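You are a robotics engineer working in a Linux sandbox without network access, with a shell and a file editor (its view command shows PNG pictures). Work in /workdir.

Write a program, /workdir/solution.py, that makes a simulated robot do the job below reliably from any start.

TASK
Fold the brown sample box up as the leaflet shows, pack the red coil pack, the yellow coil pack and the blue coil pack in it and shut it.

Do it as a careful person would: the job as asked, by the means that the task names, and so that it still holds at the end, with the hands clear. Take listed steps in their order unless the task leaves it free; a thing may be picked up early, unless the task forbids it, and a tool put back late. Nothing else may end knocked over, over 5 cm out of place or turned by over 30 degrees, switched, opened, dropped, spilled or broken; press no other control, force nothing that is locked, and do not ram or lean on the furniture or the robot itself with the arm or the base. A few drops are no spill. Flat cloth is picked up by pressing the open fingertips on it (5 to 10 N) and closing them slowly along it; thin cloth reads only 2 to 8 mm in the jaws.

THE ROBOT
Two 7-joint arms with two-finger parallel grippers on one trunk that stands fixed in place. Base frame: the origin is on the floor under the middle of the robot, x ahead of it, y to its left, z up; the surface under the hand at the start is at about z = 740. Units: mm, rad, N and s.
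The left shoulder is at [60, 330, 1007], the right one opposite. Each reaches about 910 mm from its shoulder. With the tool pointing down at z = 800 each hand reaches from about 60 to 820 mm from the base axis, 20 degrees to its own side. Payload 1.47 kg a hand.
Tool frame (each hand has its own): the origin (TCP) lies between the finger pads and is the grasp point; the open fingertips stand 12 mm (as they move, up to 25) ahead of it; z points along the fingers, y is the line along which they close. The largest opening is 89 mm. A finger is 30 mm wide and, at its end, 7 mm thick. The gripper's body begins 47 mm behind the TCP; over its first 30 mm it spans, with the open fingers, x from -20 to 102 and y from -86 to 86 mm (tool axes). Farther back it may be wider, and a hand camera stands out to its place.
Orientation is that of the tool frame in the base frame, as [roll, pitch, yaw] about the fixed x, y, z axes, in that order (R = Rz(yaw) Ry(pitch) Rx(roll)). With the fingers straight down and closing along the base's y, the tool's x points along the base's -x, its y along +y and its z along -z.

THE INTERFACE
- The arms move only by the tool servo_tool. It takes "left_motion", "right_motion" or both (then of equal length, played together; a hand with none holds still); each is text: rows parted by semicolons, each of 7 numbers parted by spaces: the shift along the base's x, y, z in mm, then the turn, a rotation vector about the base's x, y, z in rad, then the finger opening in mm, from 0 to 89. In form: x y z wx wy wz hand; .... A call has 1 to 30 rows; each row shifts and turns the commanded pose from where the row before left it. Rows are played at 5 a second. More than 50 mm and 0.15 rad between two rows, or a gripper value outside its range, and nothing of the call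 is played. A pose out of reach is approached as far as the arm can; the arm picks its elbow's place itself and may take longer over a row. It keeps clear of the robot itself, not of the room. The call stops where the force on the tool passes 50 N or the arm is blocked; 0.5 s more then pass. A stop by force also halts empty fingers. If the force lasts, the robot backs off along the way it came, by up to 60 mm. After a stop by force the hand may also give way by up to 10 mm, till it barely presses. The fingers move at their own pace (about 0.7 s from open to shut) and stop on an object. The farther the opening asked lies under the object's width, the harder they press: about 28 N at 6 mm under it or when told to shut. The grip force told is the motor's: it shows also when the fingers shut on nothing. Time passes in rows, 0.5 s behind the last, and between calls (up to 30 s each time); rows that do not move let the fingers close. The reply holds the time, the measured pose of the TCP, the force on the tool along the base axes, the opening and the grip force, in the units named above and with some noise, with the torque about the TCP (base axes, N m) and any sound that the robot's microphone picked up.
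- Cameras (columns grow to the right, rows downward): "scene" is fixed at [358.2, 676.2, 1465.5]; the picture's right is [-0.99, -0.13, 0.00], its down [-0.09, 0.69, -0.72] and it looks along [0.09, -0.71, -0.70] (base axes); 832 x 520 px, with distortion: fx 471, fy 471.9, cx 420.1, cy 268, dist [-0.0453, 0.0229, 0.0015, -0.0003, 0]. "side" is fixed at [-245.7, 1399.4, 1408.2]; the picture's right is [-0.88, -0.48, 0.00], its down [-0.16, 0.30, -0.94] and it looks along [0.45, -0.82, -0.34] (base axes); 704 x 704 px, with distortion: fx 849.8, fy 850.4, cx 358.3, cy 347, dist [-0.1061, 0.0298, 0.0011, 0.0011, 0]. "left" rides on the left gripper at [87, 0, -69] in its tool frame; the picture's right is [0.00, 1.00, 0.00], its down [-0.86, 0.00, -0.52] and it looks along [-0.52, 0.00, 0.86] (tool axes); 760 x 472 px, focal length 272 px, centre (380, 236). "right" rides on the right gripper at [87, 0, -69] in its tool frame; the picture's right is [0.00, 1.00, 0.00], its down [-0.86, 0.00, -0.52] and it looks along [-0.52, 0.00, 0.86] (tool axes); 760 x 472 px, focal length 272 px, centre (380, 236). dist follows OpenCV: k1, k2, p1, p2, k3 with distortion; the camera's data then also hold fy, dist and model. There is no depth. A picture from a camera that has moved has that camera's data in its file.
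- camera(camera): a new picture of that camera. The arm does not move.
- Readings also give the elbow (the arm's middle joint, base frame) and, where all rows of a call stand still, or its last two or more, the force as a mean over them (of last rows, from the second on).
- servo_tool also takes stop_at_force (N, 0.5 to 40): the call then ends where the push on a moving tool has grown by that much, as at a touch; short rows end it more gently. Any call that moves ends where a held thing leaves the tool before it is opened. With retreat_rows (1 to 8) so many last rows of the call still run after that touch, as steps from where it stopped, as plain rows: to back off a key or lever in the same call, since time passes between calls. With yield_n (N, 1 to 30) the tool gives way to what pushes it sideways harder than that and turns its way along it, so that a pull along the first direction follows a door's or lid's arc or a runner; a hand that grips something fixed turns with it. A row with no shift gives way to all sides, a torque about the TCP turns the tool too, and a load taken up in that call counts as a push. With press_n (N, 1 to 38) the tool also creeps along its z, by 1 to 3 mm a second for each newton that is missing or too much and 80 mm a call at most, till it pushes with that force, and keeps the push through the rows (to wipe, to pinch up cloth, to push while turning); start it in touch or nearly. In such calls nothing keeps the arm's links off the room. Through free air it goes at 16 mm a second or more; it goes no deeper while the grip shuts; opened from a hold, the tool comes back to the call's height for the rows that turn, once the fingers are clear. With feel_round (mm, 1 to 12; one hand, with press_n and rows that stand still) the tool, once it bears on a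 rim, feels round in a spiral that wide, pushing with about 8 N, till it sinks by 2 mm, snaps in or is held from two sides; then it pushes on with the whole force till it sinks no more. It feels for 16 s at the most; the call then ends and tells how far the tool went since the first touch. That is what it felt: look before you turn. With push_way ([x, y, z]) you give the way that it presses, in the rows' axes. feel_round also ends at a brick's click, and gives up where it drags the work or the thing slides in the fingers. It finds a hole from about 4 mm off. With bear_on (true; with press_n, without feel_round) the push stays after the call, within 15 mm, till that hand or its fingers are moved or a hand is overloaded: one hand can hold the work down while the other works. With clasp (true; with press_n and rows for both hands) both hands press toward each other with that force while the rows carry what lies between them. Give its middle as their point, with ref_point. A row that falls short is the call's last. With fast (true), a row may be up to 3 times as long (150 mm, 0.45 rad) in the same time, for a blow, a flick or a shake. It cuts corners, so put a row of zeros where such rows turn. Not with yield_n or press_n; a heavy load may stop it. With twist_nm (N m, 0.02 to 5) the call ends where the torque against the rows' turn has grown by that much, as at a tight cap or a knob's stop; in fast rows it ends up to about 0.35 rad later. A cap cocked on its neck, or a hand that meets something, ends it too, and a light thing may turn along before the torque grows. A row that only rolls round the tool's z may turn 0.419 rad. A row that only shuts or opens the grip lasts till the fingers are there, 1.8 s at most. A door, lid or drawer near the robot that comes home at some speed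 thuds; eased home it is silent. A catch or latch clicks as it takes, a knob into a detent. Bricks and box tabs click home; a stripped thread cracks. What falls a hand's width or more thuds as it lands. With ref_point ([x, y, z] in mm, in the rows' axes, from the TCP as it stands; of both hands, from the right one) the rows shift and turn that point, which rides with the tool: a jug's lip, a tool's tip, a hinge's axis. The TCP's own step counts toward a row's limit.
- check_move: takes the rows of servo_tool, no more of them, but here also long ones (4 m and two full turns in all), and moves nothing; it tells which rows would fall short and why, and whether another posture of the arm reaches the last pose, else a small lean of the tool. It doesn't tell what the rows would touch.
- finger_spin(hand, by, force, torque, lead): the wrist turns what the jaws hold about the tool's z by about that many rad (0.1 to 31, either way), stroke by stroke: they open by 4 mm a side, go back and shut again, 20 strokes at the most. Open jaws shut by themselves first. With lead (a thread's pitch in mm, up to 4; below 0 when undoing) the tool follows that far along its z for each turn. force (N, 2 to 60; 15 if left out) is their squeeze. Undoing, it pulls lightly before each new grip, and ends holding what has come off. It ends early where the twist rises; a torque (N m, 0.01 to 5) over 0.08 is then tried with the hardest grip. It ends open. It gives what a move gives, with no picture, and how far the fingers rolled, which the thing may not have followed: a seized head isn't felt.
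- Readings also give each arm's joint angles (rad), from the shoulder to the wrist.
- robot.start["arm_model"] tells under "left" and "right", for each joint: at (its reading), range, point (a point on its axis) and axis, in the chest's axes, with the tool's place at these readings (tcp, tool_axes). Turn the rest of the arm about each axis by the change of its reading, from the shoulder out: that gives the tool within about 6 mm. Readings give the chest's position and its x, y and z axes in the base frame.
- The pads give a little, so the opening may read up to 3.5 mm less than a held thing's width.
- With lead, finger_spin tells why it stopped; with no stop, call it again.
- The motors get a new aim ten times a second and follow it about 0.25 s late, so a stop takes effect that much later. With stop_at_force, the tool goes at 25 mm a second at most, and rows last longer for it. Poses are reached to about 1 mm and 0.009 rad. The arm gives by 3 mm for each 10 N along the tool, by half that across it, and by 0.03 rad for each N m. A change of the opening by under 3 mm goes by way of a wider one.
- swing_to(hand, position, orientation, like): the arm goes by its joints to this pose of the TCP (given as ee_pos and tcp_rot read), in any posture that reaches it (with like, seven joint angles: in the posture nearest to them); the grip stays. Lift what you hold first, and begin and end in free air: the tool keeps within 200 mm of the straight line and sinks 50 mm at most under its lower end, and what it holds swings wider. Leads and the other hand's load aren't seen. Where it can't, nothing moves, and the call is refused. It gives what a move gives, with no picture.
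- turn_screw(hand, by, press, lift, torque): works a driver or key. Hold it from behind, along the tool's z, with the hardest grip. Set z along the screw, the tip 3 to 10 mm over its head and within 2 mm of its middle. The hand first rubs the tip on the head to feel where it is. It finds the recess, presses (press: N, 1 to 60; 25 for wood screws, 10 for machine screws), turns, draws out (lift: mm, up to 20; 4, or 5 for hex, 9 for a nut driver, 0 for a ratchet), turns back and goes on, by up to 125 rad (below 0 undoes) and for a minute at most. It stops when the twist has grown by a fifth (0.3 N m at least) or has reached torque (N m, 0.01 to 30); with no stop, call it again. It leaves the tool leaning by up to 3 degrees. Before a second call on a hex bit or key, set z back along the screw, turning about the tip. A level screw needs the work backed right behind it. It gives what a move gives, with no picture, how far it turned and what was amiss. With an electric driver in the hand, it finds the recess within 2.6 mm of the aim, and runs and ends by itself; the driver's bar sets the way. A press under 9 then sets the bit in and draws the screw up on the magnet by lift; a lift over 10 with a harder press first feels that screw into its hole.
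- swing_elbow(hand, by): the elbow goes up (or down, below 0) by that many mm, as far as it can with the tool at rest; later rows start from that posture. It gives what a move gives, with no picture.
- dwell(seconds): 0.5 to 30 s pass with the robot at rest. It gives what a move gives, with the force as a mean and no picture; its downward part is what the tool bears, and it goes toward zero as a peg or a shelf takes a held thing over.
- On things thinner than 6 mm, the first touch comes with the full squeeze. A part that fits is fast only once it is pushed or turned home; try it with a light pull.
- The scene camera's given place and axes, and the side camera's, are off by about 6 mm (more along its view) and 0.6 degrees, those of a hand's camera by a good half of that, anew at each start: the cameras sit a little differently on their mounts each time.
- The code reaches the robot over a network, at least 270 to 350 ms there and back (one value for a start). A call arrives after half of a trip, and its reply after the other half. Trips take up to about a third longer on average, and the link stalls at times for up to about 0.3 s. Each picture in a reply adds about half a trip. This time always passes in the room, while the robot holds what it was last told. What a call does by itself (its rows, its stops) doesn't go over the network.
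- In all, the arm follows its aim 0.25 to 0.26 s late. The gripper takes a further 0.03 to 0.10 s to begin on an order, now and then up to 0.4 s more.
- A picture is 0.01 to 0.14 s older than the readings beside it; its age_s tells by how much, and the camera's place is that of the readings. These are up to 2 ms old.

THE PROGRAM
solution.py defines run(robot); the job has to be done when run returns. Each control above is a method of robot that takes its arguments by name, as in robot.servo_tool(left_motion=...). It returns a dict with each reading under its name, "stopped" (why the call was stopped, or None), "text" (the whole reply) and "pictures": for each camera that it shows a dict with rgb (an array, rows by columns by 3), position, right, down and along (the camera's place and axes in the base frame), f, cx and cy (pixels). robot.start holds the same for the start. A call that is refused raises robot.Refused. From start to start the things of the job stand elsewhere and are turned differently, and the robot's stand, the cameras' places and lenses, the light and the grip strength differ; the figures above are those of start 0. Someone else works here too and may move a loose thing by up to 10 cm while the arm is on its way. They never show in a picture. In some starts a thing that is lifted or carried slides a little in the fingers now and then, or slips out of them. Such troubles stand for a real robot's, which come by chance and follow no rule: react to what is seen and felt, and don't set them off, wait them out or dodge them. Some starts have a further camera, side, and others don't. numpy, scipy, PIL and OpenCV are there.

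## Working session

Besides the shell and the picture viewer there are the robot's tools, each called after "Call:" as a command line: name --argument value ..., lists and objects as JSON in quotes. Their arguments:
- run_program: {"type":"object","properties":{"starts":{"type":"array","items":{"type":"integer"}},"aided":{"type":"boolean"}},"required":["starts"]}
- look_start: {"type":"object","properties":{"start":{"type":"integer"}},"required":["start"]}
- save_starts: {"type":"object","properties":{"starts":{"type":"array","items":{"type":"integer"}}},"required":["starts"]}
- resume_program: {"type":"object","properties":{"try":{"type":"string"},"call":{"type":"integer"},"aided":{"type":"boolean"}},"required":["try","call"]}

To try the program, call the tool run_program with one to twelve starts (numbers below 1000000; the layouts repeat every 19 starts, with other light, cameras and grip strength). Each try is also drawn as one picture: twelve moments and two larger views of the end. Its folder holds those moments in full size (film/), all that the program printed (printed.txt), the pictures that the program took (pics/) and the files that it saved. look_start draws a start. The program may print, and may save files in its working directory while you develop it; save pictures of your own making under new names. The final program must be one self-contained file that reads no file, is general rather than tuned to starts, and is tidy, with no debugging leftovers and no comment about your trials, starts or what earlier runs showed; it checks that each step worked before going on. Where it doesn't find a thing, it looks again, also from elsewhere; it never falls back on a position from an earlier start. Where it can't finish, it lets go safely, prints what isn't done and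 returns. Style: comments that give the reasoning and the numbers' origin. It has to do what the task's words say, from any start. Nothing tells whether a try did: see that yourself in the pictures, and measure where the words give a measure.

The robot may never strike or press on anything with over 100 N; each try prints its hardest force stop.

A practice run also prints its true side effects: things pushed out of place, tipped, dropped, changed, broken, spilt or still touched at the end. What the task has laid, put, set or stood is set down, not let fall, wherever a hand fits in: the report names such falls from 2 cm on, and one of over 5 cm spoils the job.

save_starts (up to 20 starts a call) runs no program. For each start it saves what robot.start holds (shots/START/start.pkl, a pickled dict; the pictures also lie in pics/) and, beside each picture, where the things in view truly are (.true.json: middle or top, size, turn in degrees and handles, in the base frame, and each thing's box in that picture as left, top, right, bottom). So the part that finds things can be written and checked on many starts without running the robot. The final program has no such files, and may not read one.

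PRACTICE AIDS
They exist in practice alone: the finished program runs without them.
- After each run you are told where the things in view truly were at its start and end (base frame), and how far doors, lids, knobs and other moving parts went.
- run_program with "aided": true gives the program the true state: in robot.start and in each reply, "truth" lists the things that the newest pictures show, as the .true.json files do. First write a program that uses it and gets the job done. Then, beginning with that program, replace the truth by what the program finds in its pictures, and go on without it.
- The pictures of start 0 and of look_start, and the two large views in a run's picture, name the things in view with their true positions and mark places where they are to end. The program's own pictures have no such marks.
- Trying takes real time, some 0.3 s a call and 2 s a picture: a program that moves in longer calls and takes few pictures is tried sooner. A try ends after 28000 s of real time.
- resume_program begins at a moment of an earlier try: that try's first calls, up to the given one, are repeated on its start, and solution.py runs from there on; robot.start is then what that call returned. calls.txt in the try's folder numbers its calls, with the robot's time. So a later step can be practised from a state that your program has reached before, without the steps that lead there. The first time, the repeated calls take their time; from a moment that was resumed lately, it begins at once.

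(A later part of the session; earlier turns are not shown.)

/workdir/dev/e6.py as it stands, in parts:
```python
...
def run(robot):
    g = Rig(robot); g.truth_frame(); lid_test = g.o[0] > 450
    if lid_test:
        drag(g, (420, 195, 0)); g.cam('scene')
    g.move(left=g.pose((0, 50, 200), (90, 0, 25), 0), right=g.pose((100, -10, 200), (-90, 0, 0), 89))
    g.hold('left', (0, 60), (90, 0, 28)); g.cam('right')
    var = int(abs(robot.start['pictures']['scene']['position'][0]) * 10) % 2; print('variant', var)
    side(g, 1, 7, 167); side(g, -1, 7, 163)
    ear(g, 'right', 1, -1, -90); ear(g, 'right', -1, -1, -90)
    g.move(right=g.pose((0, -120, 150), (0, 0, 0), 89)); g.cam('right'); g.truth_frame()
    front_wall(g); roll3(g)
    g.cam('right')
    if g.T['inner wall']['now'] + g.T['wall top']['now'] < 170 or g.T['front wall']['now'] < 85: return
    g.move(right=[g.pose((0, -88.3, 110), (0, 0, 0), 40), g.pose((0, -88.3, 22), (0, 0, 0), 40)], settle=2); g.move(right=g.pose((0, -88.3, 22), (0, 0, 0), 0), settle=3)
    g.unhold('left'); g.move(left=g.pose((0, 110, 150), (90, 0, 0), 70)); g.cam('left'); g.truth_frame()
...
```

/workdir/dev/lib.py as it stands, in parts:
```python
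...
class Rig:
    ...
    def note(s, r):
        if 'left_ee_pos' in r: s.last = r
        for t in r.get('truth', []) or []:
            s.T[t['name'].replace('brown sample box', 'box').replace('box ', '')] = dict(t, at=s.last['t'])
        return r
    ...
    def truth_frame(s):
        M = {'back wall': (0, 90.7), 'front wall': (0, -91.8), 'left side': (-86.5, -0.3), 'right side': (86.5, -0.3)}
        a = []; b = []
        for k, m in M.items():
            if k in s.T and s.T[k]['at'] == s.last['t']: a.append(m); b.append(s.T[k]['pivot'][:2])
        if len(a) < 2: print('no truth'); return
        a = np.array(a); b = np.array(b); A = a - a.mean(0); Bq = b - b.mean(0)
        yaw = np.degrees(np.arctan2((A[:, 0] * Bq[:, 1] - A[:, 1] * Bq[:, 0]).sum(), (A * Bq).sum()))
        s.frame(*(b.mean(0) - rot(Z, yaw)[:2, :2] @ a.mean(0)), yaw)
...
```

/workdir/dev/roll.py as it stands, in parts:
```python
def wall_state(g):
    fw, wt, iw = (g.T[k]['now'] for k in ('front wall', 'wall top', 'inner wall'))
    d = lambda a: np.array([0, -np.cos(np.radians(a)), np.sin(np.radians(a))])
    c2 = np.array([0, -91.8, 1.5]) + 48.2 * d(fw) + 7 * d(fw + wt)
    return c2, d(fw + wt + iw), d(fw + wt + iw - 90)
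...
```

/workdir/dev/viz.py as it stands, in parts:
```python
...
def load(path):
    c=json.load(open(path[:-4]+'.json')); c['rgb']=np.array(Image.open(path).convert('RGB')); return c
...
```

View /workdir/runs/024_start0/film.png

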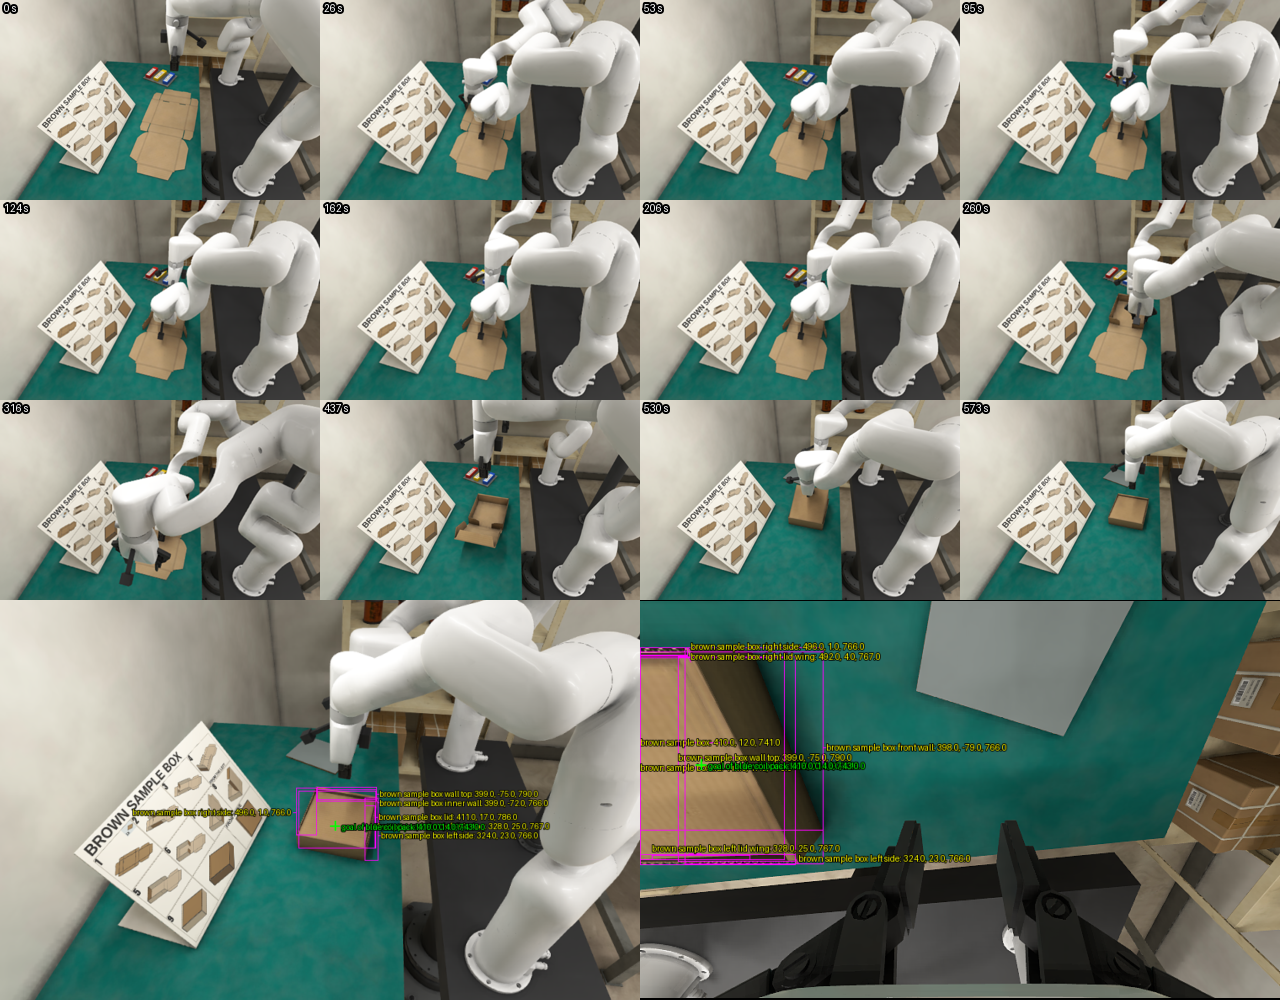

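```bash
cd /workdir
for r in 021_start10 022_start0 022_start17 024_start0 024_start17; do echo $r; grep -E "^ (edge|first|lifted)" runs/$r/printed.txt | sed -E 's/ o[0-9]+ +\|.*//' | awk '{printf "%s %s %s;", $1, $3, $4} /lifted/{print ""}' ; done; grep -E "^(over t3|free t3|over t4|free t4|behind|up t5|l30|c40|c50)" runs/024_start0/printed.txt | sed -E 's/ (lfe|rfe|lbe|rbe|ls|rs|fw|iw|wt)=[0-9-]+\??//g' | cut -c1-150
```

```text
021_start10
edge r(134.1,-0.0,0.5) F(4.9,2.1,0.4);first r(131.4,-3.3,10.7) F(12.6,2.3,-1.9);lifted r(117.8,-3.6,34.8) F(9.7,-1.2,2.3);
edge r(-133.9,1.3,-2.3) F(-4.9,1.3,3.4);first r(-129.3,0.3,3.1) F(-11.3,-2.4,-0.9);lifted r(-116.2,0.4,27.9) F(-11.5,-4.4,3.6);
022_start0
edge r(134.1,-2.7,0.7) F(5.3,1.3,-0.2);first r(131.2,-4.8,11.1) F(12.2,0.9,-1.4);lifted r(117.3,-5.1,35.2) F(9.1,-1.2,3.4);
edge r(-133.7,1.5,0.4) F(-5.8,-0.0,2.8);first r(-128.7,-0.2,7.3) F(-10.4,-1.9,-1.0);lifted r(-115.4,-0.3,31.5) F(-11.3,-4.1,2.9);
edge r(-0.4,-192.3,0.5) F(-2.0,-3.7,3.9);first r(-0.6,-191.5,8.7) F(0.4,-9.1,0.4);lifted r(-0.8,-151.7,70.4) F(0.0,-0.3,0.6);
edge r(0.8,-192.6,0.6) F(-0.2,-5.5,2.6);first r(0.4,-191.4,9.5) F(1.5,-9.1,1.4);lifted r(0.4,-155.8,71.4) F(-0.3,-3.5,2.8);
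edge l(122.9,261.4,1.6) F(5.5,0.6,0.4);first l(119.9,263.0,11.8) F(13.0,1.7,-1.5);lifted l(107.4,263.1,30.6) F(9.2,1.2,3.5);
edge l(-121.1,262.1,0.5) F(-4.3,-1.1,3.9);first l(-117.5,263.9,6.1) F(-12.2,3.6,-0.9);lifted l(-108.2,264.8,23.3) F(-13.7,4.2,1.6);
edge l(-0.1,351.2,0.3) F(-3.0,5.1,3.6);first l(-0.2,350.3,9.4) F(-0.9,13.0,0.5);lifted l(-0.1,341.6,26.0) F(-3.5,11.8,4.7);
022_start17
edge r(134.1,0.8,0.3) F(5.8,2.3,0.3);first r(131.9,-1.8,10.5) F(11.2,2.0,-0.9);lifted r(117.6,-2.5,34.8) F(8.2,-1.2,1.5);
edge r(-133.8,-0.7,0.4) F(-6.0,-1.0,3.6);first r(-129.2,-1.0,7.3) F(-11.9,-1.7,-0.6);lifted r(-115.3,-0.7,31.9) F(-11.0,-3.9,3.4);
edge r(1.6,-192.4,0.8) F(0.6,-3.7,2.9);first r(1.6,-191.9,8.4) F(-0.1,-9.7,0.3);lifted r(1.9,-156.2,71.8) F(-1.1,-4.7,2.3);
edge l(115.5,264.3,3.3) F(0.7,0.2,2.2);first l(83.3,265.7,10.5) F(-0.1,-0.1,0.0);edge l(121.1,260.6,0.5) F(6.1,0.7,0.3);first l(118.4,262.0,10.9) F(13.4,1.4,-1.2);lifted l(107.0,261.8,29.2) F(10.2,1.8,2.7);
edge l(-120.7,260.5,0.5) F(-5.8,0.1,5.1);first l(-118.8,260.7,6.0) F(-12.3,5.0,-2.0);lifted l(-109.5,260.2,23.5) F(-12.5,4.0,2.5);
edge l(0.2,350.6,0.5) F(-1.4,6.3,0.9);first l(0.2,349.2,10.6) F(-1.7,14.1,-0.7);lifted l(-0.1,340.0,27.2) F(-2.7,10.8,5.3);
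024_start0
edge r(134.2,-1.9,0.6) F(6.2,1.5,0.1);first r(131.5,-4.3,11.7) F(12.8,0.6,-2.1);lifted r(117.5,-4.9,35.3) F(9.8,-0.8,2.1);
edge r(-133.8,1.1,0.5) F(-5.0,-0.8,3.5);first r(-128.3,-0.4,7.0) F(-11.2,-2.2,-1.2);lifted r(-115.4,-0.8,31.0) F(-11.6,-2.2,3.0);
edge r(0.6,-192.7,0.4) F(1.2,-5.4,3.4);first r(0.5,-192.0,9.0) F(1.2,-9.7,1.2);lifted r(0.4,-156.0,71.2) F(-0.4,1.2,-0.6);
edge r(1.1,-191.9,0.3) F(-1.4,-5.0,2.2);first r(0.9,-190.9,9.0) F(1.2,-9.1,1.6);lifted r(0.6,-155.2,71.3) F(-0.2,-4.0,1.2);
edge l(121.6,270.4,0.6) F(5.5,1.6,0.7);first l(119.5,271.3,10.6) F(13.7,0.8,-2.1);lifted l(107.6,271.5,29.5) F(9.6,2.4,2.5);
edge l(-120.9,269.9,0.3) F(-5.0,0.9,2.3);first l(-119.7,270.1,5.9) F(-13.1,1.7,0.0);lifted l(-111.3,270.6,24.2) F(-12.4,2.0,3.1);
edge l(0.3,351.7,0.4) F(-0.4,6.7,1.5);first l(0.2,350.4,10.0) F(0.6,13.4,0.0);lifted l(0.1,341.1,27.0) F(-3.5,11.0,6.2);
024_start17
edge r(134.0,0.6,0.2) F(5.4,1.3,0.7);first r(131.0,-2.6,10.2) F(12.8,2.8,-1.4);lifted r(117.2,-3.0,34.4) F(8.0,-1.1,1.5);
edge r(-134.0,0.4,0.6) F(-4.1,-1.9,2.7);first r(-128.8,0.0,6.4) F(-10.7,-2.4,0.2);lifted r(-115.1,0.1,31.6) F(-12.2,-4.4,4.1);
edge r(1.4,-192.8,0.5) F(-0.9,-3.2,3.3);first r(1.3,-192.0,8.1) F(-0.7,-9.1,0.4);lifted r(1.3,-156.8,72.6) F(-1.5,-5.2,3.7);
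edge l(120.9,270.0,0.6) F(5.7,1.2,-0.4);first l(118.8,270.8,11.8) F(12.9,1.3,-1.6);lifted l(106.3,270.7,30.7) F(9.7,1.2,3.2);
edge l(-119.1,271.0,3.0) F(-4.8,0.4,7.2);first l(-88.7,270.0,10.2) F(0.3,0.1,1.1);edge l(-121.7,270.4,0.5) F(-4.8,-0.5,3.8);first l(-120.9,270.5,5.3) F(-15.2,5.1,-0.7);lifted l(-113.1,270.4,23.8) F(-13.4,3.1,1.4);
edge l(2.5,346.2,3.2) F(0.0,3.5,6.2);first l(1.9,318.4,9.7) F(0.6,8.4,-1.7);lifted l(2.1,307.3,25.0) F(-1.4,9.5,0.1);
over t46 r(57.7,-34.4,18.6) F(4.5,-2.3,11.1) o90  | | 399 11 741 -8.0 
over t343 l(59.5,270.8,19.9) F(1.4,1.4,4.4) o40  | bw=37 rlw=142 | 411 30 797 -7.0 37
free t346 l(98.3,270.2,88.9) F(0.4,0.9,0.2) o40  | bw=37 rlw=84 | 411 30 797 -7.0 37
over t372 l(-58.1,269.7,18.8) F(-2.6,-0.5,3.0) o40  | bw=37 llw=145 rlw=84 | 411 30 797 -7.0 37
free t374 l(-97.8,269.5,90.0) F(-0.3,-1.2,0.3) o40  | bw=37 llw=85 rlw=84 | 411 30 797 -7.0 37
over t405 l(1.0,286.0,6.7) F(-1.6,2.0,5.2) o40  | bw=37 llw=85 lf=172 rlw=84 | 411 30 797 -7.0 37
free t408 l(-0.4,328.1,90.9) F(-0.4,-0.8,-1.1) o40  | bw=37 llw=85 lf=103 rlw=84 | 411 30 797 -7.0 37
free t434 [ 1.000e-01 -8.690e+01  1.495e+02] F [ 0.1 -0.1 -0.9] o39 bw=35 llw=85 lid=-1? lf=103? rlw=84? [409.0, 13.0, 741.0] -7.0 0
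over t456 r(46.6,4.6,20.5) F(-0.3,0.4,-0.3) o33  | bw=35 llw=85? lid=-1? lf=103? rlw=84 | 409 13 741 -7.0 
over t475 r(0.1,4.4,21.3) F(-0.6,-0.9,-1.6) o34  | bw=35 llw=85? lid=-1 lf=103? rlw=84? | 410 13 741 -7.0 
over t494 r(-46.8,5.9,22.0) F(0.2,-0.9,-1.1) o34  | bw=35 llw=85 lid=-1? lf=103? rlw=84? | 410 13 741 -7.0 
behind t511 [  0.3 277.1  89.5] F [ 0.2  0.8 -0.1] o0 bw=35? llw=85 lid=-1 lf=103 rlw=84 [410.0, 13.0, 741.0] -7.0 0
up t515 [ -0.3  91.5 207.1] F [-0.4  1.2  0.7] o0 bw=35? llw=85 lid=6 lf=103 rlw=84 [410.0, 13.0, 741.0] -7.0 0
l30 t517 [  0.5  18.5 181.9] F [ 0.5  0.8 -0.6] o0 bw=35? llw=85 lid=29 lf=103 rlw=84 [410.0, 12.0, 742.0] -7.0 0
c40 t525 [4.000e-01 1.000e-01 1.679e+02] F [-0.9  0.5  1. ] o0 bw=90 llw=85 lid=38 lf=103 rlw=84 [410.0, 12.0, 741.0] -7.0 0
c50 t527 [  0.3 -18.2 149.8] F [-0.3  0.5  1.8] o0 bw=90 llw=86 lid=47 lf=103 rlw=87 [410.0, 12.0, 741.0] -7.0 0
```

```bash
cd /workdir; python3 - <<'E'
import json,glob,pickle,numpy as np
from collections import defaultdict
s=pickle.load(open('shots/5/start.pkl','rb'))
print([k for k in s], {k:(v if k!='rgb' else v.shape) for k,v in s['pictures']['scene'].items()}, list(s['pictures']['left']))
seen=set()
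for k in range(19):
    s=pickle.load(open(f'shots/{k}/start.pkl','rb'))
    for n,p in s['pictures'].items(): seen.add((n,p.get('model'),p['rgb'].shape,round(p['f']) if n in('left','right') else 0))
print(seen)
M = {'back wall': (0, 90.7), 'front wall': (0, -91.8), 'left side': (-86.5, -0.3), 'right side': (86.5, -0.3),'wall top':(0,-140),'inner wall':(0,-147),'lid':(0,139),'lid flap':(0,312.3)}
piv=defaultdict(list); cen=defaultdict(list)
for k in range(19):
    T={}
    for f in glob.glob(f'shots/{k}/pics/*.true.json'):
        for t in json.load(open(f))['things']: T[t['name'].replace('brown sample box ','')]=t
    ks=[n for n in M if n in T]
    a=np.array([M[n] for n in ks]); b=np.array([T[n]['pivot'][:2] for n in ks]); A=a-a.mean(0); B=b-b.mean(0)
    y=np.arctan2((A[:,0]*B[:,1]-A[:,1]*B[:,0]).sum(),(A*B).sum()); R=np.array([[np.cos(y),-np.sin(y)],[np.sin(y),np.cos(y)]]); o=np.array(T['brown sample box']['centre'][:2])
    for n,t in T.items():
        if 'pivot' in t: piv[n].append(R.T@(t['pivot'][:2]-o)); cen[n].append(R.T@(t['centre'][:2]-o))
for n in piv: print(n,len(piv[n]),np.round(np.mean(piv[n],0),1),np.round(np.mean(cen[n],0),1))
E
```

```text
['stopped', 'text', 't', 'left_ee_pos', 'left_tcp_rot', 'left_contact_force', 'left_torque', 'left_opening', 'left_grasp_force', 'left_joint angles', 'left_elbow', 'right_ee_pos', 'right_tcp_rot', 'right_contact_force', 'right_torque', 'right_opening', 'right_grasp_force', 'right_joint angles', 'right_elbow', 'chest position', 'chest axes', 'pictures', 'arm_model'] {'position': array([ 261.1, -343.6, 1671.6]), 'right': array([ 0.9509, -0.3095,  0.    ]), 'down': array([-0.2658, -0.8165, -0.5125]), 'along': array([ 0.1586,  0.4873, -0.8587]), 'f': 529.6, 'cx': 420.1, 'cy': 268.0, 'fy': 530.6, 'dist': array([-0.0453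,  0.0229,  0.0015, -0.0003,  0.    ]), 'model': 'radial', 'age_s': 0.108, 'rgb': (520, 832, 3)} ['position', 'right', 'down', 'along', 'f', 'cx', 'cy', 'age_s', 'rgb']
{('left', None, (472, 760, 3), 272), ('right', None, (472, 760, 3), 272), ('side', 'radial', (704, 704, 3), 0), ('scene', 'radial', (520, 832, 3), 0)}
back wall 19 [-0.1 91.7] [-1.000e-01  1.157e+02]
left side 19 [-86.6   0.1] [-1.107e+02 -1.000e-01]
right side 19 [86.4 -0. ] [110.7   0. ]
left back ear 16 [-111.3   88. ] [-110.5  115.2]
front wall 19 [ -0.1 -91.6] [-1.000e-01 -1.158e+02]
right back ear 18 [111.2  88.2] [110.4 115.2]
wall top 17 [-1.000e-01 -1.396e+02] [-1.000e-01 -1.432e+02]
left front ear 16 [-111.4  -88.2] [-110.5 -117.4]
right front ear 15 [111.2 -88.2] [ 110.3 -117.6]
inner wall 17 [  -0.  -146.5] [-1.000e-01 -1.702e+02]
left lid wing 5 [-82.  226.5] [-100.6  229.5]
lid 2 [ -0.  139.1] [ -0.3 226.2]
right lid wing 2 [ 82.4 226.3] [101.2 229.4]
lid flap 1 [1.000e-01 3.121e+02] [-3.000e-01  3.318e+02]
```

```bash
cd /workdir && ls && cat mk.sh && wc -l dev/*.py && cat dev/lib.py
```

```text
__pycache__
dev
last.sh
lay.py
mk.sh
pics
rect.py
runs
shots
show.sh
solution.py
start0
#!/bin/bash
cd /workdir; cat dev/lib.py "$@" > solution.py; python3 -m py_compile solution.py
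   15 dev/drag.py
    8 dev/e0.py
   22 dev/e1.py
    9 dev/e2.py
    4 dev/e3.py
   37 dev/e4.py
   85 dev/e5.py
   63 dev/e6.py
   19 dev/e7.py
   33 dev/front.py
   65 dev/late.py
  147 dev/lib.py
   52 dev/roll.py
   11 dev/viz.py
  570 total
import numpy as np
from scipy.spatial.transform import Rotation as Ro

HANDS = ('left', 'right')
X, Y, Z = np.eye(3)
def rot(axis, deg):
    a = np.array(axis, float)
    return Ro.from_rotvec(a / np.linalg.norm(a) * np.radians(deg)).as_matrix()
def tip_ahead(op):
    s = (op / 2 - 9.0) / 55.0
    return 55.0 * np.sqrt(1 - s * s) - 30.0
def att_matrix(a):
    """a = (yaw of camera side, lean of the wrist toward x, toward y), degrees"""
    return Ro.from_rotvec(np.radians([-a[2], a[1], 0.0])).as_matrix() @ rot(Z, a[0]) @ np.diag([1.0, -1.0, -1.0])
def att_of(R, near):
    up = -R[:, 2]; n = np.hypot(up[0], up[1])
    lean = np.degrees(np.arctan2(n, up[2])) * up[:2] / max(n, 1e-9)
    x = (Ro.from_rotvec(np.radians([lean[1], -lean[0], 0.0])).as_matrix() @ R)[:, 0]
    yaw = np.degrees(np.arctan2(x[1], x[0]))
    return np.r_[near + (yaw - near + 180) % 360 - 180, lean]

class Rig:
    def __init__(s, robot):
        s.robot = robot; s.last = robot.start; s.cmd = {}
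        s.frame(0, 0, 0); s.T = {}
        s.note(robot.start)
        for h in HANDS:
            q = s.last[h + '_joint angles']; p = s.last[h + '_ee_pos']; sg = 1 if h == 'left' else -1
            near = np.degrees(np.arctan2(p[1] - 330 * sg, p[0] - 60) + sg * q[6])
            op = s.last[h + '_opening']
            s.cmd[h] = np.r_[p, near, 0, 0, 89 if op > 87 else 0 if op < 5 else op]; s.sync(h)
    def note(s, r):
        if 'left_ee_pos' in r: s.last = r
        for t in r.get('truth', []) or []:
            s.T[t['name'].replace('brown sample box', 'box').replace('box ', '')] = dict(t, at=s.last['t'])
        return r
    def meas(s, h):
        return np.array(s.last[h + '_ee_pos'], float), Ro.from_euler('xyz', s.last[h + '_tcp_rot']).as_matrix()
    def sync(s, h):
        p, R = s.meas(h); s.cmd[h] = np.r_[p, att_of(R, s.cmd[h][3]), s.cmd[h][6]]
    def force(s, h): return s.B.T @ np.array(s.last[h + '_contact_force'])
    def frame(s, x, y, yaw, z=740.0):
        s.o = np.array([x, y, z], float); s.B = rot(Z, yaw); s.yaw = yaw
    def pose(s, p, att, op, f=0, dx=0.0, dy=0.0, dz=0.0):
        """box-frame pose of the fingertips (f=0: between them; +-1: the pad edge of that finger) -> base pose"""
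        a = np.r_[att[0] + s.yaw, (s.B @ np.r_[att[1], att[2], 0.0])[:2]]
        at = np.array([dx, f * op / 2 + dy, tip_ahead(op) + dz])
        return np.r_[s.o + s.B @ np.array(p, float) - att_matrix(a) @ at, a, op]
    def where(s, h, f=0):
        p, R = s.meas(h); op = s.last[h + '_opening']
        return s.B.T @ (p + R @ np.array([0, f * op / 2, tip_ahead(op)]) - s.o)
    def shifted(s, h, d=(0, 0, 0), op=None):
        c = s.cmd[h].copy(); c[:3] += s.B @ np.array(d, float)
        if op is not None: c[6] = op
        return c
    def move(s, left=None, right=None, step=40.0, turn=7.5, settle=0, carry=False, **kw):
        ways = {h: (w if isinstance(w, list) else [w]) for h, w in (('left', left), ('right', right)) if w is not None}
        track = {h: [s.cmd[h]] for h in ways}
        for i in range(max(len(w) for w in ways.values())):
            goal = {h: w[min(i, len(w) - 1)] for h, w in ways.items()}
            d = {h: goal[h] - track[h][-1] for h in ways}
            k = max(int(np.ceil(max(np.linalg.norm(e[:3]) / step, (abs(e[3]) + np.linalg.norm(e[4:6])) / turn, 1e-6) - 1e-9)) for e in d.values())
            for h in ways:
                a = track[h][-1]
                track[h] += [np.r_[(a + d[h] * j / k)[:6], goal[h][6]] for j in range(1, k + 1)]
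        for h in ways: track[h] += [track[h][-1]] * settle
        rows = {h: [np.r_[b[:3] - a[:3], Ro.from_matrix(att_matrix(b[3:6]) @ att_matrix(a[3:6]).T).as_rotvec(), b[6]] for a, b in zip(t, t[1:])] for h, t in track.items()}
        N = len(rows[next(iter(ways))])
        if 'push_way' in kw: kw['push_way'] = [float(v) for v in s.B @ np.array(kw['push_way'], float)]
        for a in range(0, N, 30):
            r = s.note(s.robot.servo_tool(**{h + '_motion': ';'.join(' '.join('%.5f' % v for v in row) for row in rows[h][a:a + 30]) for h in ways}, **kw))
            for h in ways: s.cmd[h] = track[h][min(a + 30, N)].copy()
            extra = [l for l in r['text'].split('\n') if not l.startswith(('left_', 'right_', 'chest', 't:', 'left joints', 'right joints'))]
            extra = [l for l in extra if 'changed by as much' not in l and not l.startswith('stops so far')]
            if extra: print('   !', ' | '.join(extra)[:200])
            if r['stopped'] and 'passed its limit' in r['text']: s.log('FORCE'); raise RuntimeError('force stop')
            if r['stopped'] and 'held thing left' in r['text'] and not carry and 'press_n' not in kw and 'stop_at_force' not in kw:
                done = a + int(r['text'].split('stopped in row ')[1].split()[0])
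                for h in ways: s.sync(h)
                return s.move(**{h: track[h][min(done, N):] for h in ways}, step=50, turn=8.5, **kw)
            if r['stopped']: break
        if r['stopped'] or 'press_n' in kw or 'out of reach' in r['text']:
            for h in ways: s.sync(h)
        return r
    def cam(s, *cs):
        for c in cs: r = s.note(s.robot.camera(camera=c))
        return r
    def ang(s):
        now = s.last['t']
        return ' '.join('%s=%.0f%s' % (''.join(w[0] for w in k.split()) if ' ' in k else k, t['now'], '' if t['at'] == now else '?') for k, t in sorted(s.T.items()) if 'now' in t and abs(t['now']) > 0.6)
    def log(s, tag, h=None, f=0):
        b = s.T.get('box', {}); fm = lambda v: ','.join('%.1f' % x for x in v)
        out = '%s t%.0f ' % (tag, s.last['t'])
        for hh in ([h] if h else HANDS):
            out += '%s(%s) F(%s) o%.0f ' % (hh[0], fm(s.where(hh, f)), fm(s.force(hh)), s.last[hh + '_opening'])
        print(out, '|', s.ang(), '|', *['%.0f' % v for v in b.get('centre', [])], b.get('yaw'), b.get('tilt') or '')
    def joints(s):
        for h in HANDS: print('   q', h, np.round(np.degrees(s.last[h + '_joint angles'])).astype(int), s.last[h + '_elbow'])
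    def truth_frame(s):
        M = {'back wall': (0, 90.7), 'front wall': (0, -91.8), 'left side': (-86.5, -0.3), 'right side': (86.5, -0.3)}
        a = []; b = []
        for k, m in M.items():
            if k in s.T and s.T[k]['at'] == s.last['t']: a.append(m); b.append(s.T[k]['pivot'][:2])
        if len(a) < 2: print('no truth'); return
        a = np.array(a); b = np.array(b); A = a - a.mean(0); Bq = b - b.mean(0)
        yaw = np.degrees(np.arctan2((A[:, 0] * Bq[:, 1] - A[:, 1] * Bq[:, 0]).sum(), (A * Bq).sum()))
        s.frame(*(b.mean(0) - rot(Z, yaw)[:2, :2] @ a.mean(0)), yaw)
    def rest(s, *hs):
        s.move(**{h: s.shifted(h) for h in hs}, settle=1)
        for h in hs: s.sync(h)
    def hold(s, h, p, att, force=32, op=0):
        low = 15 * np.sin(np.radians(np.hypot(att[1], att[2])))
        s.move(**{h: [s.pose((p[0], p[1], 110), att, op), s.pose((p[0], p[1], 8 + low), att, op)]}, settle=1)
        s.move(**{h: s.shifted(h, (0, 0, -15))}, step=2, stop_at_force=4)
        s.move(**{h: s.shifted(h)}, settle=4, press_n=force, push_way=(0, 0, -1), bear_on=True); s.log('hold', h)
        F = s.force(h)
        s.move(**{h: s.shifted(h, (0.3 * F[0], 0.3 * F[1], 0))}, step=2, settle=2, press_n=force, push_way=(0, 0, -1), bear_on=True); s.log('hold', h)
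    def unhold(s, h, up=90):
        s.move(**{h: s.shifted(h, (0, 0, 30))}, step=12, settle=1); s.sync(h)
        s.move(**{h: s.shifted(h, (0, 0, up))})
    def pad_for(s, yaw, out):
        """which finger (+-1) is on the `out` side"""
        return 1 if (att_matrix((yaw, 0, 0)) @ Y) @ out > 0 else -1
    def lift_edge(s, h, hinge, out, L, yaw, press=14, upto=42, high=70):
        hinge = np.array(hinge, float); out = np.array(out, float); att = (yaw, *(3 * out[:2])); f = s.pad_for(yaw, out)
        arc = lambda a: L * (out * (np.cos(np.radians(a)) - 1) + Z * np.sin(np.radians(a)))
        reach = lambda: np.hypot((s.where(h, f) - hinge) @ out, s.where(h, f)[2])
        for k in range(6):
            p = hinge + out * (L + 4)
            s.move(**{h: [s.pose(p + Z * high, att, 89, f), s.pose(p + Z * 4, att, 89, f)]}, settle=1); high = 25
            s.move(**{h: s.shifted(h, (0, 0, -10))}, step=2, stop_at_force=4)
            s.move(**{h: s.shifted(h, -out * 3 - Z * 0.7)}, settle=3, press_n=5, push_way=-out); s.log(' edge', h, f)
            r0 = reach(); a1 = np.degrees(10 / L)
            s.move(**{h: s.shifted(h, arc(a1))}, step=1.7, press_n=press, push_way=-out); s.log(' first', h, f)
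            up = s.force(h) @ out < 0.5 * press and k > 0 and s.force(h) @ out > 1.2
            ok = s.force(h) @ out > 0.5 * press
            if ok:
                s.move(**{h: [s.shifted(h, arc(a) - arc(a1)) for a in np.linspace(a1, upto, 12 if L < 60 else 20)[1:]]}, press_n=press, push_way=-out); s.log(' lifted', h, f)
                ok = s.force(h) @ out > 2.2
            ok = ok or up
            s.move(**{h: s.shifted(h, out * ((hinge - s.where(h, f)) @ out + L + 14) + Z * (0 if ok else 8))}, step=15, settle=2); s.sync(h); s.log(' let go', h, f)
            if ok: return True
            print('SLIPPED'); s.truth_frame()
        raise RuntimeError('no lift')
    def wait(s, t):
        while t > 0.4:
            s.note(s.robot.dwell(seconds=min(t, 30))); t -= 30
```

```bash
cd /workdir && cat dev/front.py dev/roll.py dev/drag.py
```

```text
def arc_tip(hinge, out, r, a):
    a = np.radians(a)
    return np.array(hinge, float) + np.array(out) * (r * np.cos(a) + 1.5 * np.sin(a)) + Z * (1.5 + r * np.sin(a) - 1.5 * np.cos(a))
def overbend(g, h, H, out, L, yaw, upto, wait, start=16):
    att = (yaw, 0, 0); f = g.pad_for(yaw, out); H = np.array(H, float)
    P = lambda p, a=att: g.pose(p, a, 89, f)
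    a3 = (yaw, *(3 * out[:2])); r = L - 11
    g.move(**{h: P(H + out * (L + 10) + Z * 3, a3)}, step=20)
    way = []
    for a in (start, 30, 42, 55, 70, 90):
        way.append(P(H + out * (L * np.cos(np.radians(a)) + 1.5) + Z * max(3, L * np.sin(np.radians(a)) - 11), a3 if a < 35 else att))
    arc = [P(arc_tip(H, out, r, a)) for a in np.linspace(90, upto, 9)[1:]]
    g.move(**{h: way + arc}, step=8, settle=1)
    g.wait(wait); g.log('over', h, f)
    g.move(**{h: arc[::-1][1::2] + [P(H + out * 25 + Z * r), g.pose(H - out * 25 + Z * 25, att, 50, -f), g.pose(H - out * 25 + Z * 25, att, 50, -f), g.pose(H - out * 6 + Z * 25, att, 50, -f), g.pose(H + out * 1.5 + Z * 25, att, 50, -f), g.pose(H + out * 1.5 + Z * 25, att, 50, -f), g.pose(H - out * 15 + Z * 25, att, 50, -f), g.pose(H - out * 15 + Z * 90, att, 50, -f)]}, step=20); g.log('free', h, f)
def side(g, sg, wait=0, upto=157):
    g.lift_edge('right', (sg * 86.5, 0, 0), sg * X, 47.5, -90); g.truth_frame()
    overbend(g, 'right', (sg * 86.5, -35, 0), sg * X, 47.5, -90, upto, wait); g.truth_frame()
def ear(g, h, sg, sv, yaw, wait=0):
    att = (yaw, 0, 0); f = g.pad_for(yaw, -sg * X)
    P = lambda u, v, o, z=14: g.pose((sg * u, sv * v, z), att, o, f)   # pad of the inner finger
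    g.move(**{h: [P(150, 126, 0, 90), P(150, 126, 0)]})
    g.move(**{h: [P(125, 130, 0), P(95, 132, 25), P(70, 126, 50), P(52, 112, 65), P(46, 95, 65), P(48, 80, 60), P(52, 66, 50)]}, step=8); g.log('ear130', h, f)
    g.move(**{h: [P(52, 64, 37), P(63, 62, 26), P(74, 62, 14.5)] + [P(74, 62, 14.5)] * 3 + [P(63, 62, 26), P(52, 66, 37), P(48, 85, 41), P(48, 112, 41), P(48, 114, 41, 90)]}, step=8); g.log('free', h, f)
def front_wall(g):
    h = 'right'; H = np.array([0, -91.8, 0]); out = -Y; L = 100.2; f = g.pad_for(0, out)
    g.lift_edge(h, H, out, L, 0, press=10, upto=45); g.truth_frame()
    way = [g.pose(H + out * (L + 10) + Z * 12, (0, 0, -3), 89, f)]
    for a in (18, 30, 42, 55, 70, 80, 90):
        way.append(g.pose(H + out * (L * np.cos(np.radians(a)) + 1.5) + Z * (L * np.sin(np.radians(a)) - 16), (0, 0, -3), 89, f))
    g.move(right=way, step=10, settle=2); g.log('up', h, f)
    g.wait(5)
    g.move(right=[g.pose((0, -135, 84), (0, 0, 0), 89, f), g.pose((0, -200, 110), (0, 0, 0), 89, f)], step=20); g.log('free', h, f)
def wall_state(g):
    fw, wt, iw = (g.T[k]['now'] for k in ('front wall', 'wall top', 'inner wall'))
    d = lambda a: np.array([0, -np.cos(np.radians(a)), np.sin(np.radians(a))])
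    c2 = np.array([0, -91.8, 1.5]) + 48.2 * d(fw) + 7 * d(fw + wt)
    return c2, d(fw + wt + iw), d(fw + wt + iw - 90)
def rlog(g, tag, f):
    c2, e, n = wall_state(g); p = g.where('right', f) - c2; F = g.force('right')
    print(tag, 't%.0f' % g.last['t'], 'r %.1f gap %.1f F %.1f %.1f o%.0f' % (p @ e, p @ n - 1.5, F[1], F[2], g.last['right_opening']), ' '.join(a for a in g.ang().split() if 'be=' not in a))
def on_wall(th, r, wt=None):
    d = lambda a: np.array([0, np.sin(np.radians(a)), np.cos(np.radians(a))])
    if wt is None: wt = min(max(th - 13, th * 0.6), 88)
    return np.array([0, -90.8, 49.7]) + 7 * d(wt) + r * d(th) + 1.5 * d(th - 90)
def roll3(g, amax=130):
    h = 'right'; fo = g.pad_for(0, -Y); fi = -fo
    P = lambda p, o, l=0, f=fo: g.pose(p, (0, 0, l), o, f)
    A = lambda th: P(on_wall(th, 34) + Z * max(0, 5.5 * np.tan(np.radians(th - 90))) * (th > 90), 50)
    g.move(right=[P((0, -190, 120), 50), P((0, -190, 55), 50)])
    g.move(right=[P((0, -160, 60), 50), P((0, -125, 80), 50), A(0)], step=10, settle=1); rlog(g, 'A0', fo)
    for ths in ((15, 30, 45), (60, 75, 90), (100, 110), (120, amax)):
        g.move(right=[A(t) for t in ths], step=6, settle=1); rlog(g, 'A%d' % ths[-1], fo)
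        if g.force(h)[2] > 18: break
    g.wait(5); rlog(g, 'held', fo)
    g.move(right=[A(t) for t in (105, 80, 50, 20, -10)] + [P((0, -140, 90), 50), P((0, -165, 90), 89)], step=15, settle=1); rlog(g, 'free', fo)
    g.move(right=[P((0, -165, 70), 89, -45), P((0, -140, 26), 89, -45)], settle=1)
    g.move(right=[P((0, -115, 34), 89, -45), P((0, -92.5, 41), 89, -45)], step=8, settle=1); rlog(g, 'Bup', fi)
    g.move(right=[P((0, -92.5, 41), o, -45) for o in (80, 70, 60, 50)], settle=2); rlog(g, 'Bon', fi)
    for th, l, r in ((70, -33, 33), (85, -24, 33), (100, -16, 34), (115, -10, 36), (130, -5, 38), (142, -2, 40), (152, 0, 41)):
        p = on_wall(th, r); o = (p[1] + 93.5) / np.cos(np.radians(l))
        g.move(right=P(p, o, l, fi), step=4, turn=4, settle=1); rlog(g, 'B%d' % th, fi)
    C = lambda v, z, o: g.pose((0, v, z), (0, 0, 0), o)
    for k in range(3):
        g.move(right=C(-78.5, 10, 30), step=3, settle=1); rlog(g, 'low', fi)
        for o, z in ((23, 11), (16, 14), (10, 17), (0, 19)):
            r = g.move(right=C(-93.5 + max(o, 10.5) / 2, z, o), step=1.5, settle=1); rlog(g, 'p%d' % o, fi)
        if g.last['right_opening'] < 14: break
        g.move(right=C(-80, 19, 30), settle=2)
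    else: raise RuntimeError('not rolled')
    r = g.move(right=C(-88.3, 15, 0), step=1, settle=1); rlog(g, 'pull', fi)
    g.move(right=C(-88.3, 18, 40), step=10, settle=3); rlog(g, 'open', fi); g.move(right=C(-88.3, 80, 40))
    if g.T['front wall']['now'] < 80: raise RuntimeError('not locked')
    g.move(right=[C(-85, 75, 0)] * 4 + [C(-85, 60, 0)], settle=1)
    g.move(right=g.shifted(h, (0, 0, -20)), step=1.5, stop_at_force=35); rlog(g, 'top', fi); g.log('top', h)
    g.move(right=g.shifted(h, (0, 0, 50)), settle=1); rlog(g, 'free', fi)
def fold2(g, h, H, out, L, yaw, upto, wait, lean=0):
    H = np.array(H, float); att = (yaw, 0, 0); f = g.pad_for(yaw, out); r = L - 10; a3 = (yaw, *(3 * out[:2]))
    g.lift_edge(h, H, out, L, yaw); g.truth_frame()
    P = lambda p, a=att, op=89: g.pose(p, a, op, f)
    g.move(**{h: P(H + out * (L + 10) + Z * 3, a3)}, step=20)
    way = [P(H + out * (L * np.cos(np.radians(a)) + 1.5) + Z * max(3, L * np.sin(np.radians(a)) - 10), a3 if a < 35 else att, o) for a, o in ((16, 89), (30, 89), (42, 80), (55, 70), (70, 55), (90, 40))]
    arc = [P(arc_tip(H, out, r, a), (yaw, *(out[:2] * lean * (a - 90) / (upto - 90))), op=40) for a in np.linspace(90, upto, 9)[1:]]
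    g.move(**{h: way + arc}, step=8, settle=1); g.wait(wait); g.log('over', h, f)
    g.move(**{h: arc[::-1][1::2] + [P(H + out * 15 + Z * r, op=40), P(H + out * 15 + Z * 90, op=40)]}, step=20); g.log('free', h, f)
def drag(g, goal):
    E = {'left': (349, 1), 'right': (-192, -1)}
    P = lambda h, z: g.pose((0, E[h][0] + E[h][1] * 11.5, z), (0, 0, 0), 0)
    g.move(**{h: [P(h, 200), P(h, 5)] for h in HANDS}, settle=1)
    for h in HANDS: g.move(**{h: g.shifted(h, (0, 0, -12))}, step=2, stop_at_force=4)
    g.log('touch')
    g.move(left=g.shifted('left', (0, -7, 0)), right=g.shifted('right', (0, 7, 0)), step=3, settle=2); g.log('press')
    start = np.r_[g.o[:2], g.yaw]; held = {h: (g.B.T @ (g.cmd[h][:3] - g.o), g.cmd[h].copy()) for h in HANDS}; way = {h: [] for h in HANDS}
    for k in np.linspace(0, 1, 13)[1:]:
        x, y, yaw = start + k * (np.array(goal) - start)
        for h, (p, c) in held.items():
            way[h].append(np.r_[np.array([x, y, 740]) + rot(Z, yaw) @ p, c[3] + yaw - start[2], rot(Z, yaw - start[2])[:2, :2] @ c[4:6], 0])
    for i in (0, 4, 8):
        g.move(**{h: w[i:i + 4] for h, w in way.items()}, step=12, settle=2); g.truth_frame(); g.log('dragged')
    g.move(left=[g.shifted('left', (0, 5, 0)), g.shifted('left', (0, 5, 120))], right=[g.shifted('right', (0, -5, 0)), g.shifted('right', (0, -5, 120))], step=25); g.cam('right', 'left'); g.truth_frame(); print(g.o, g.yaw); g.joints()
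```

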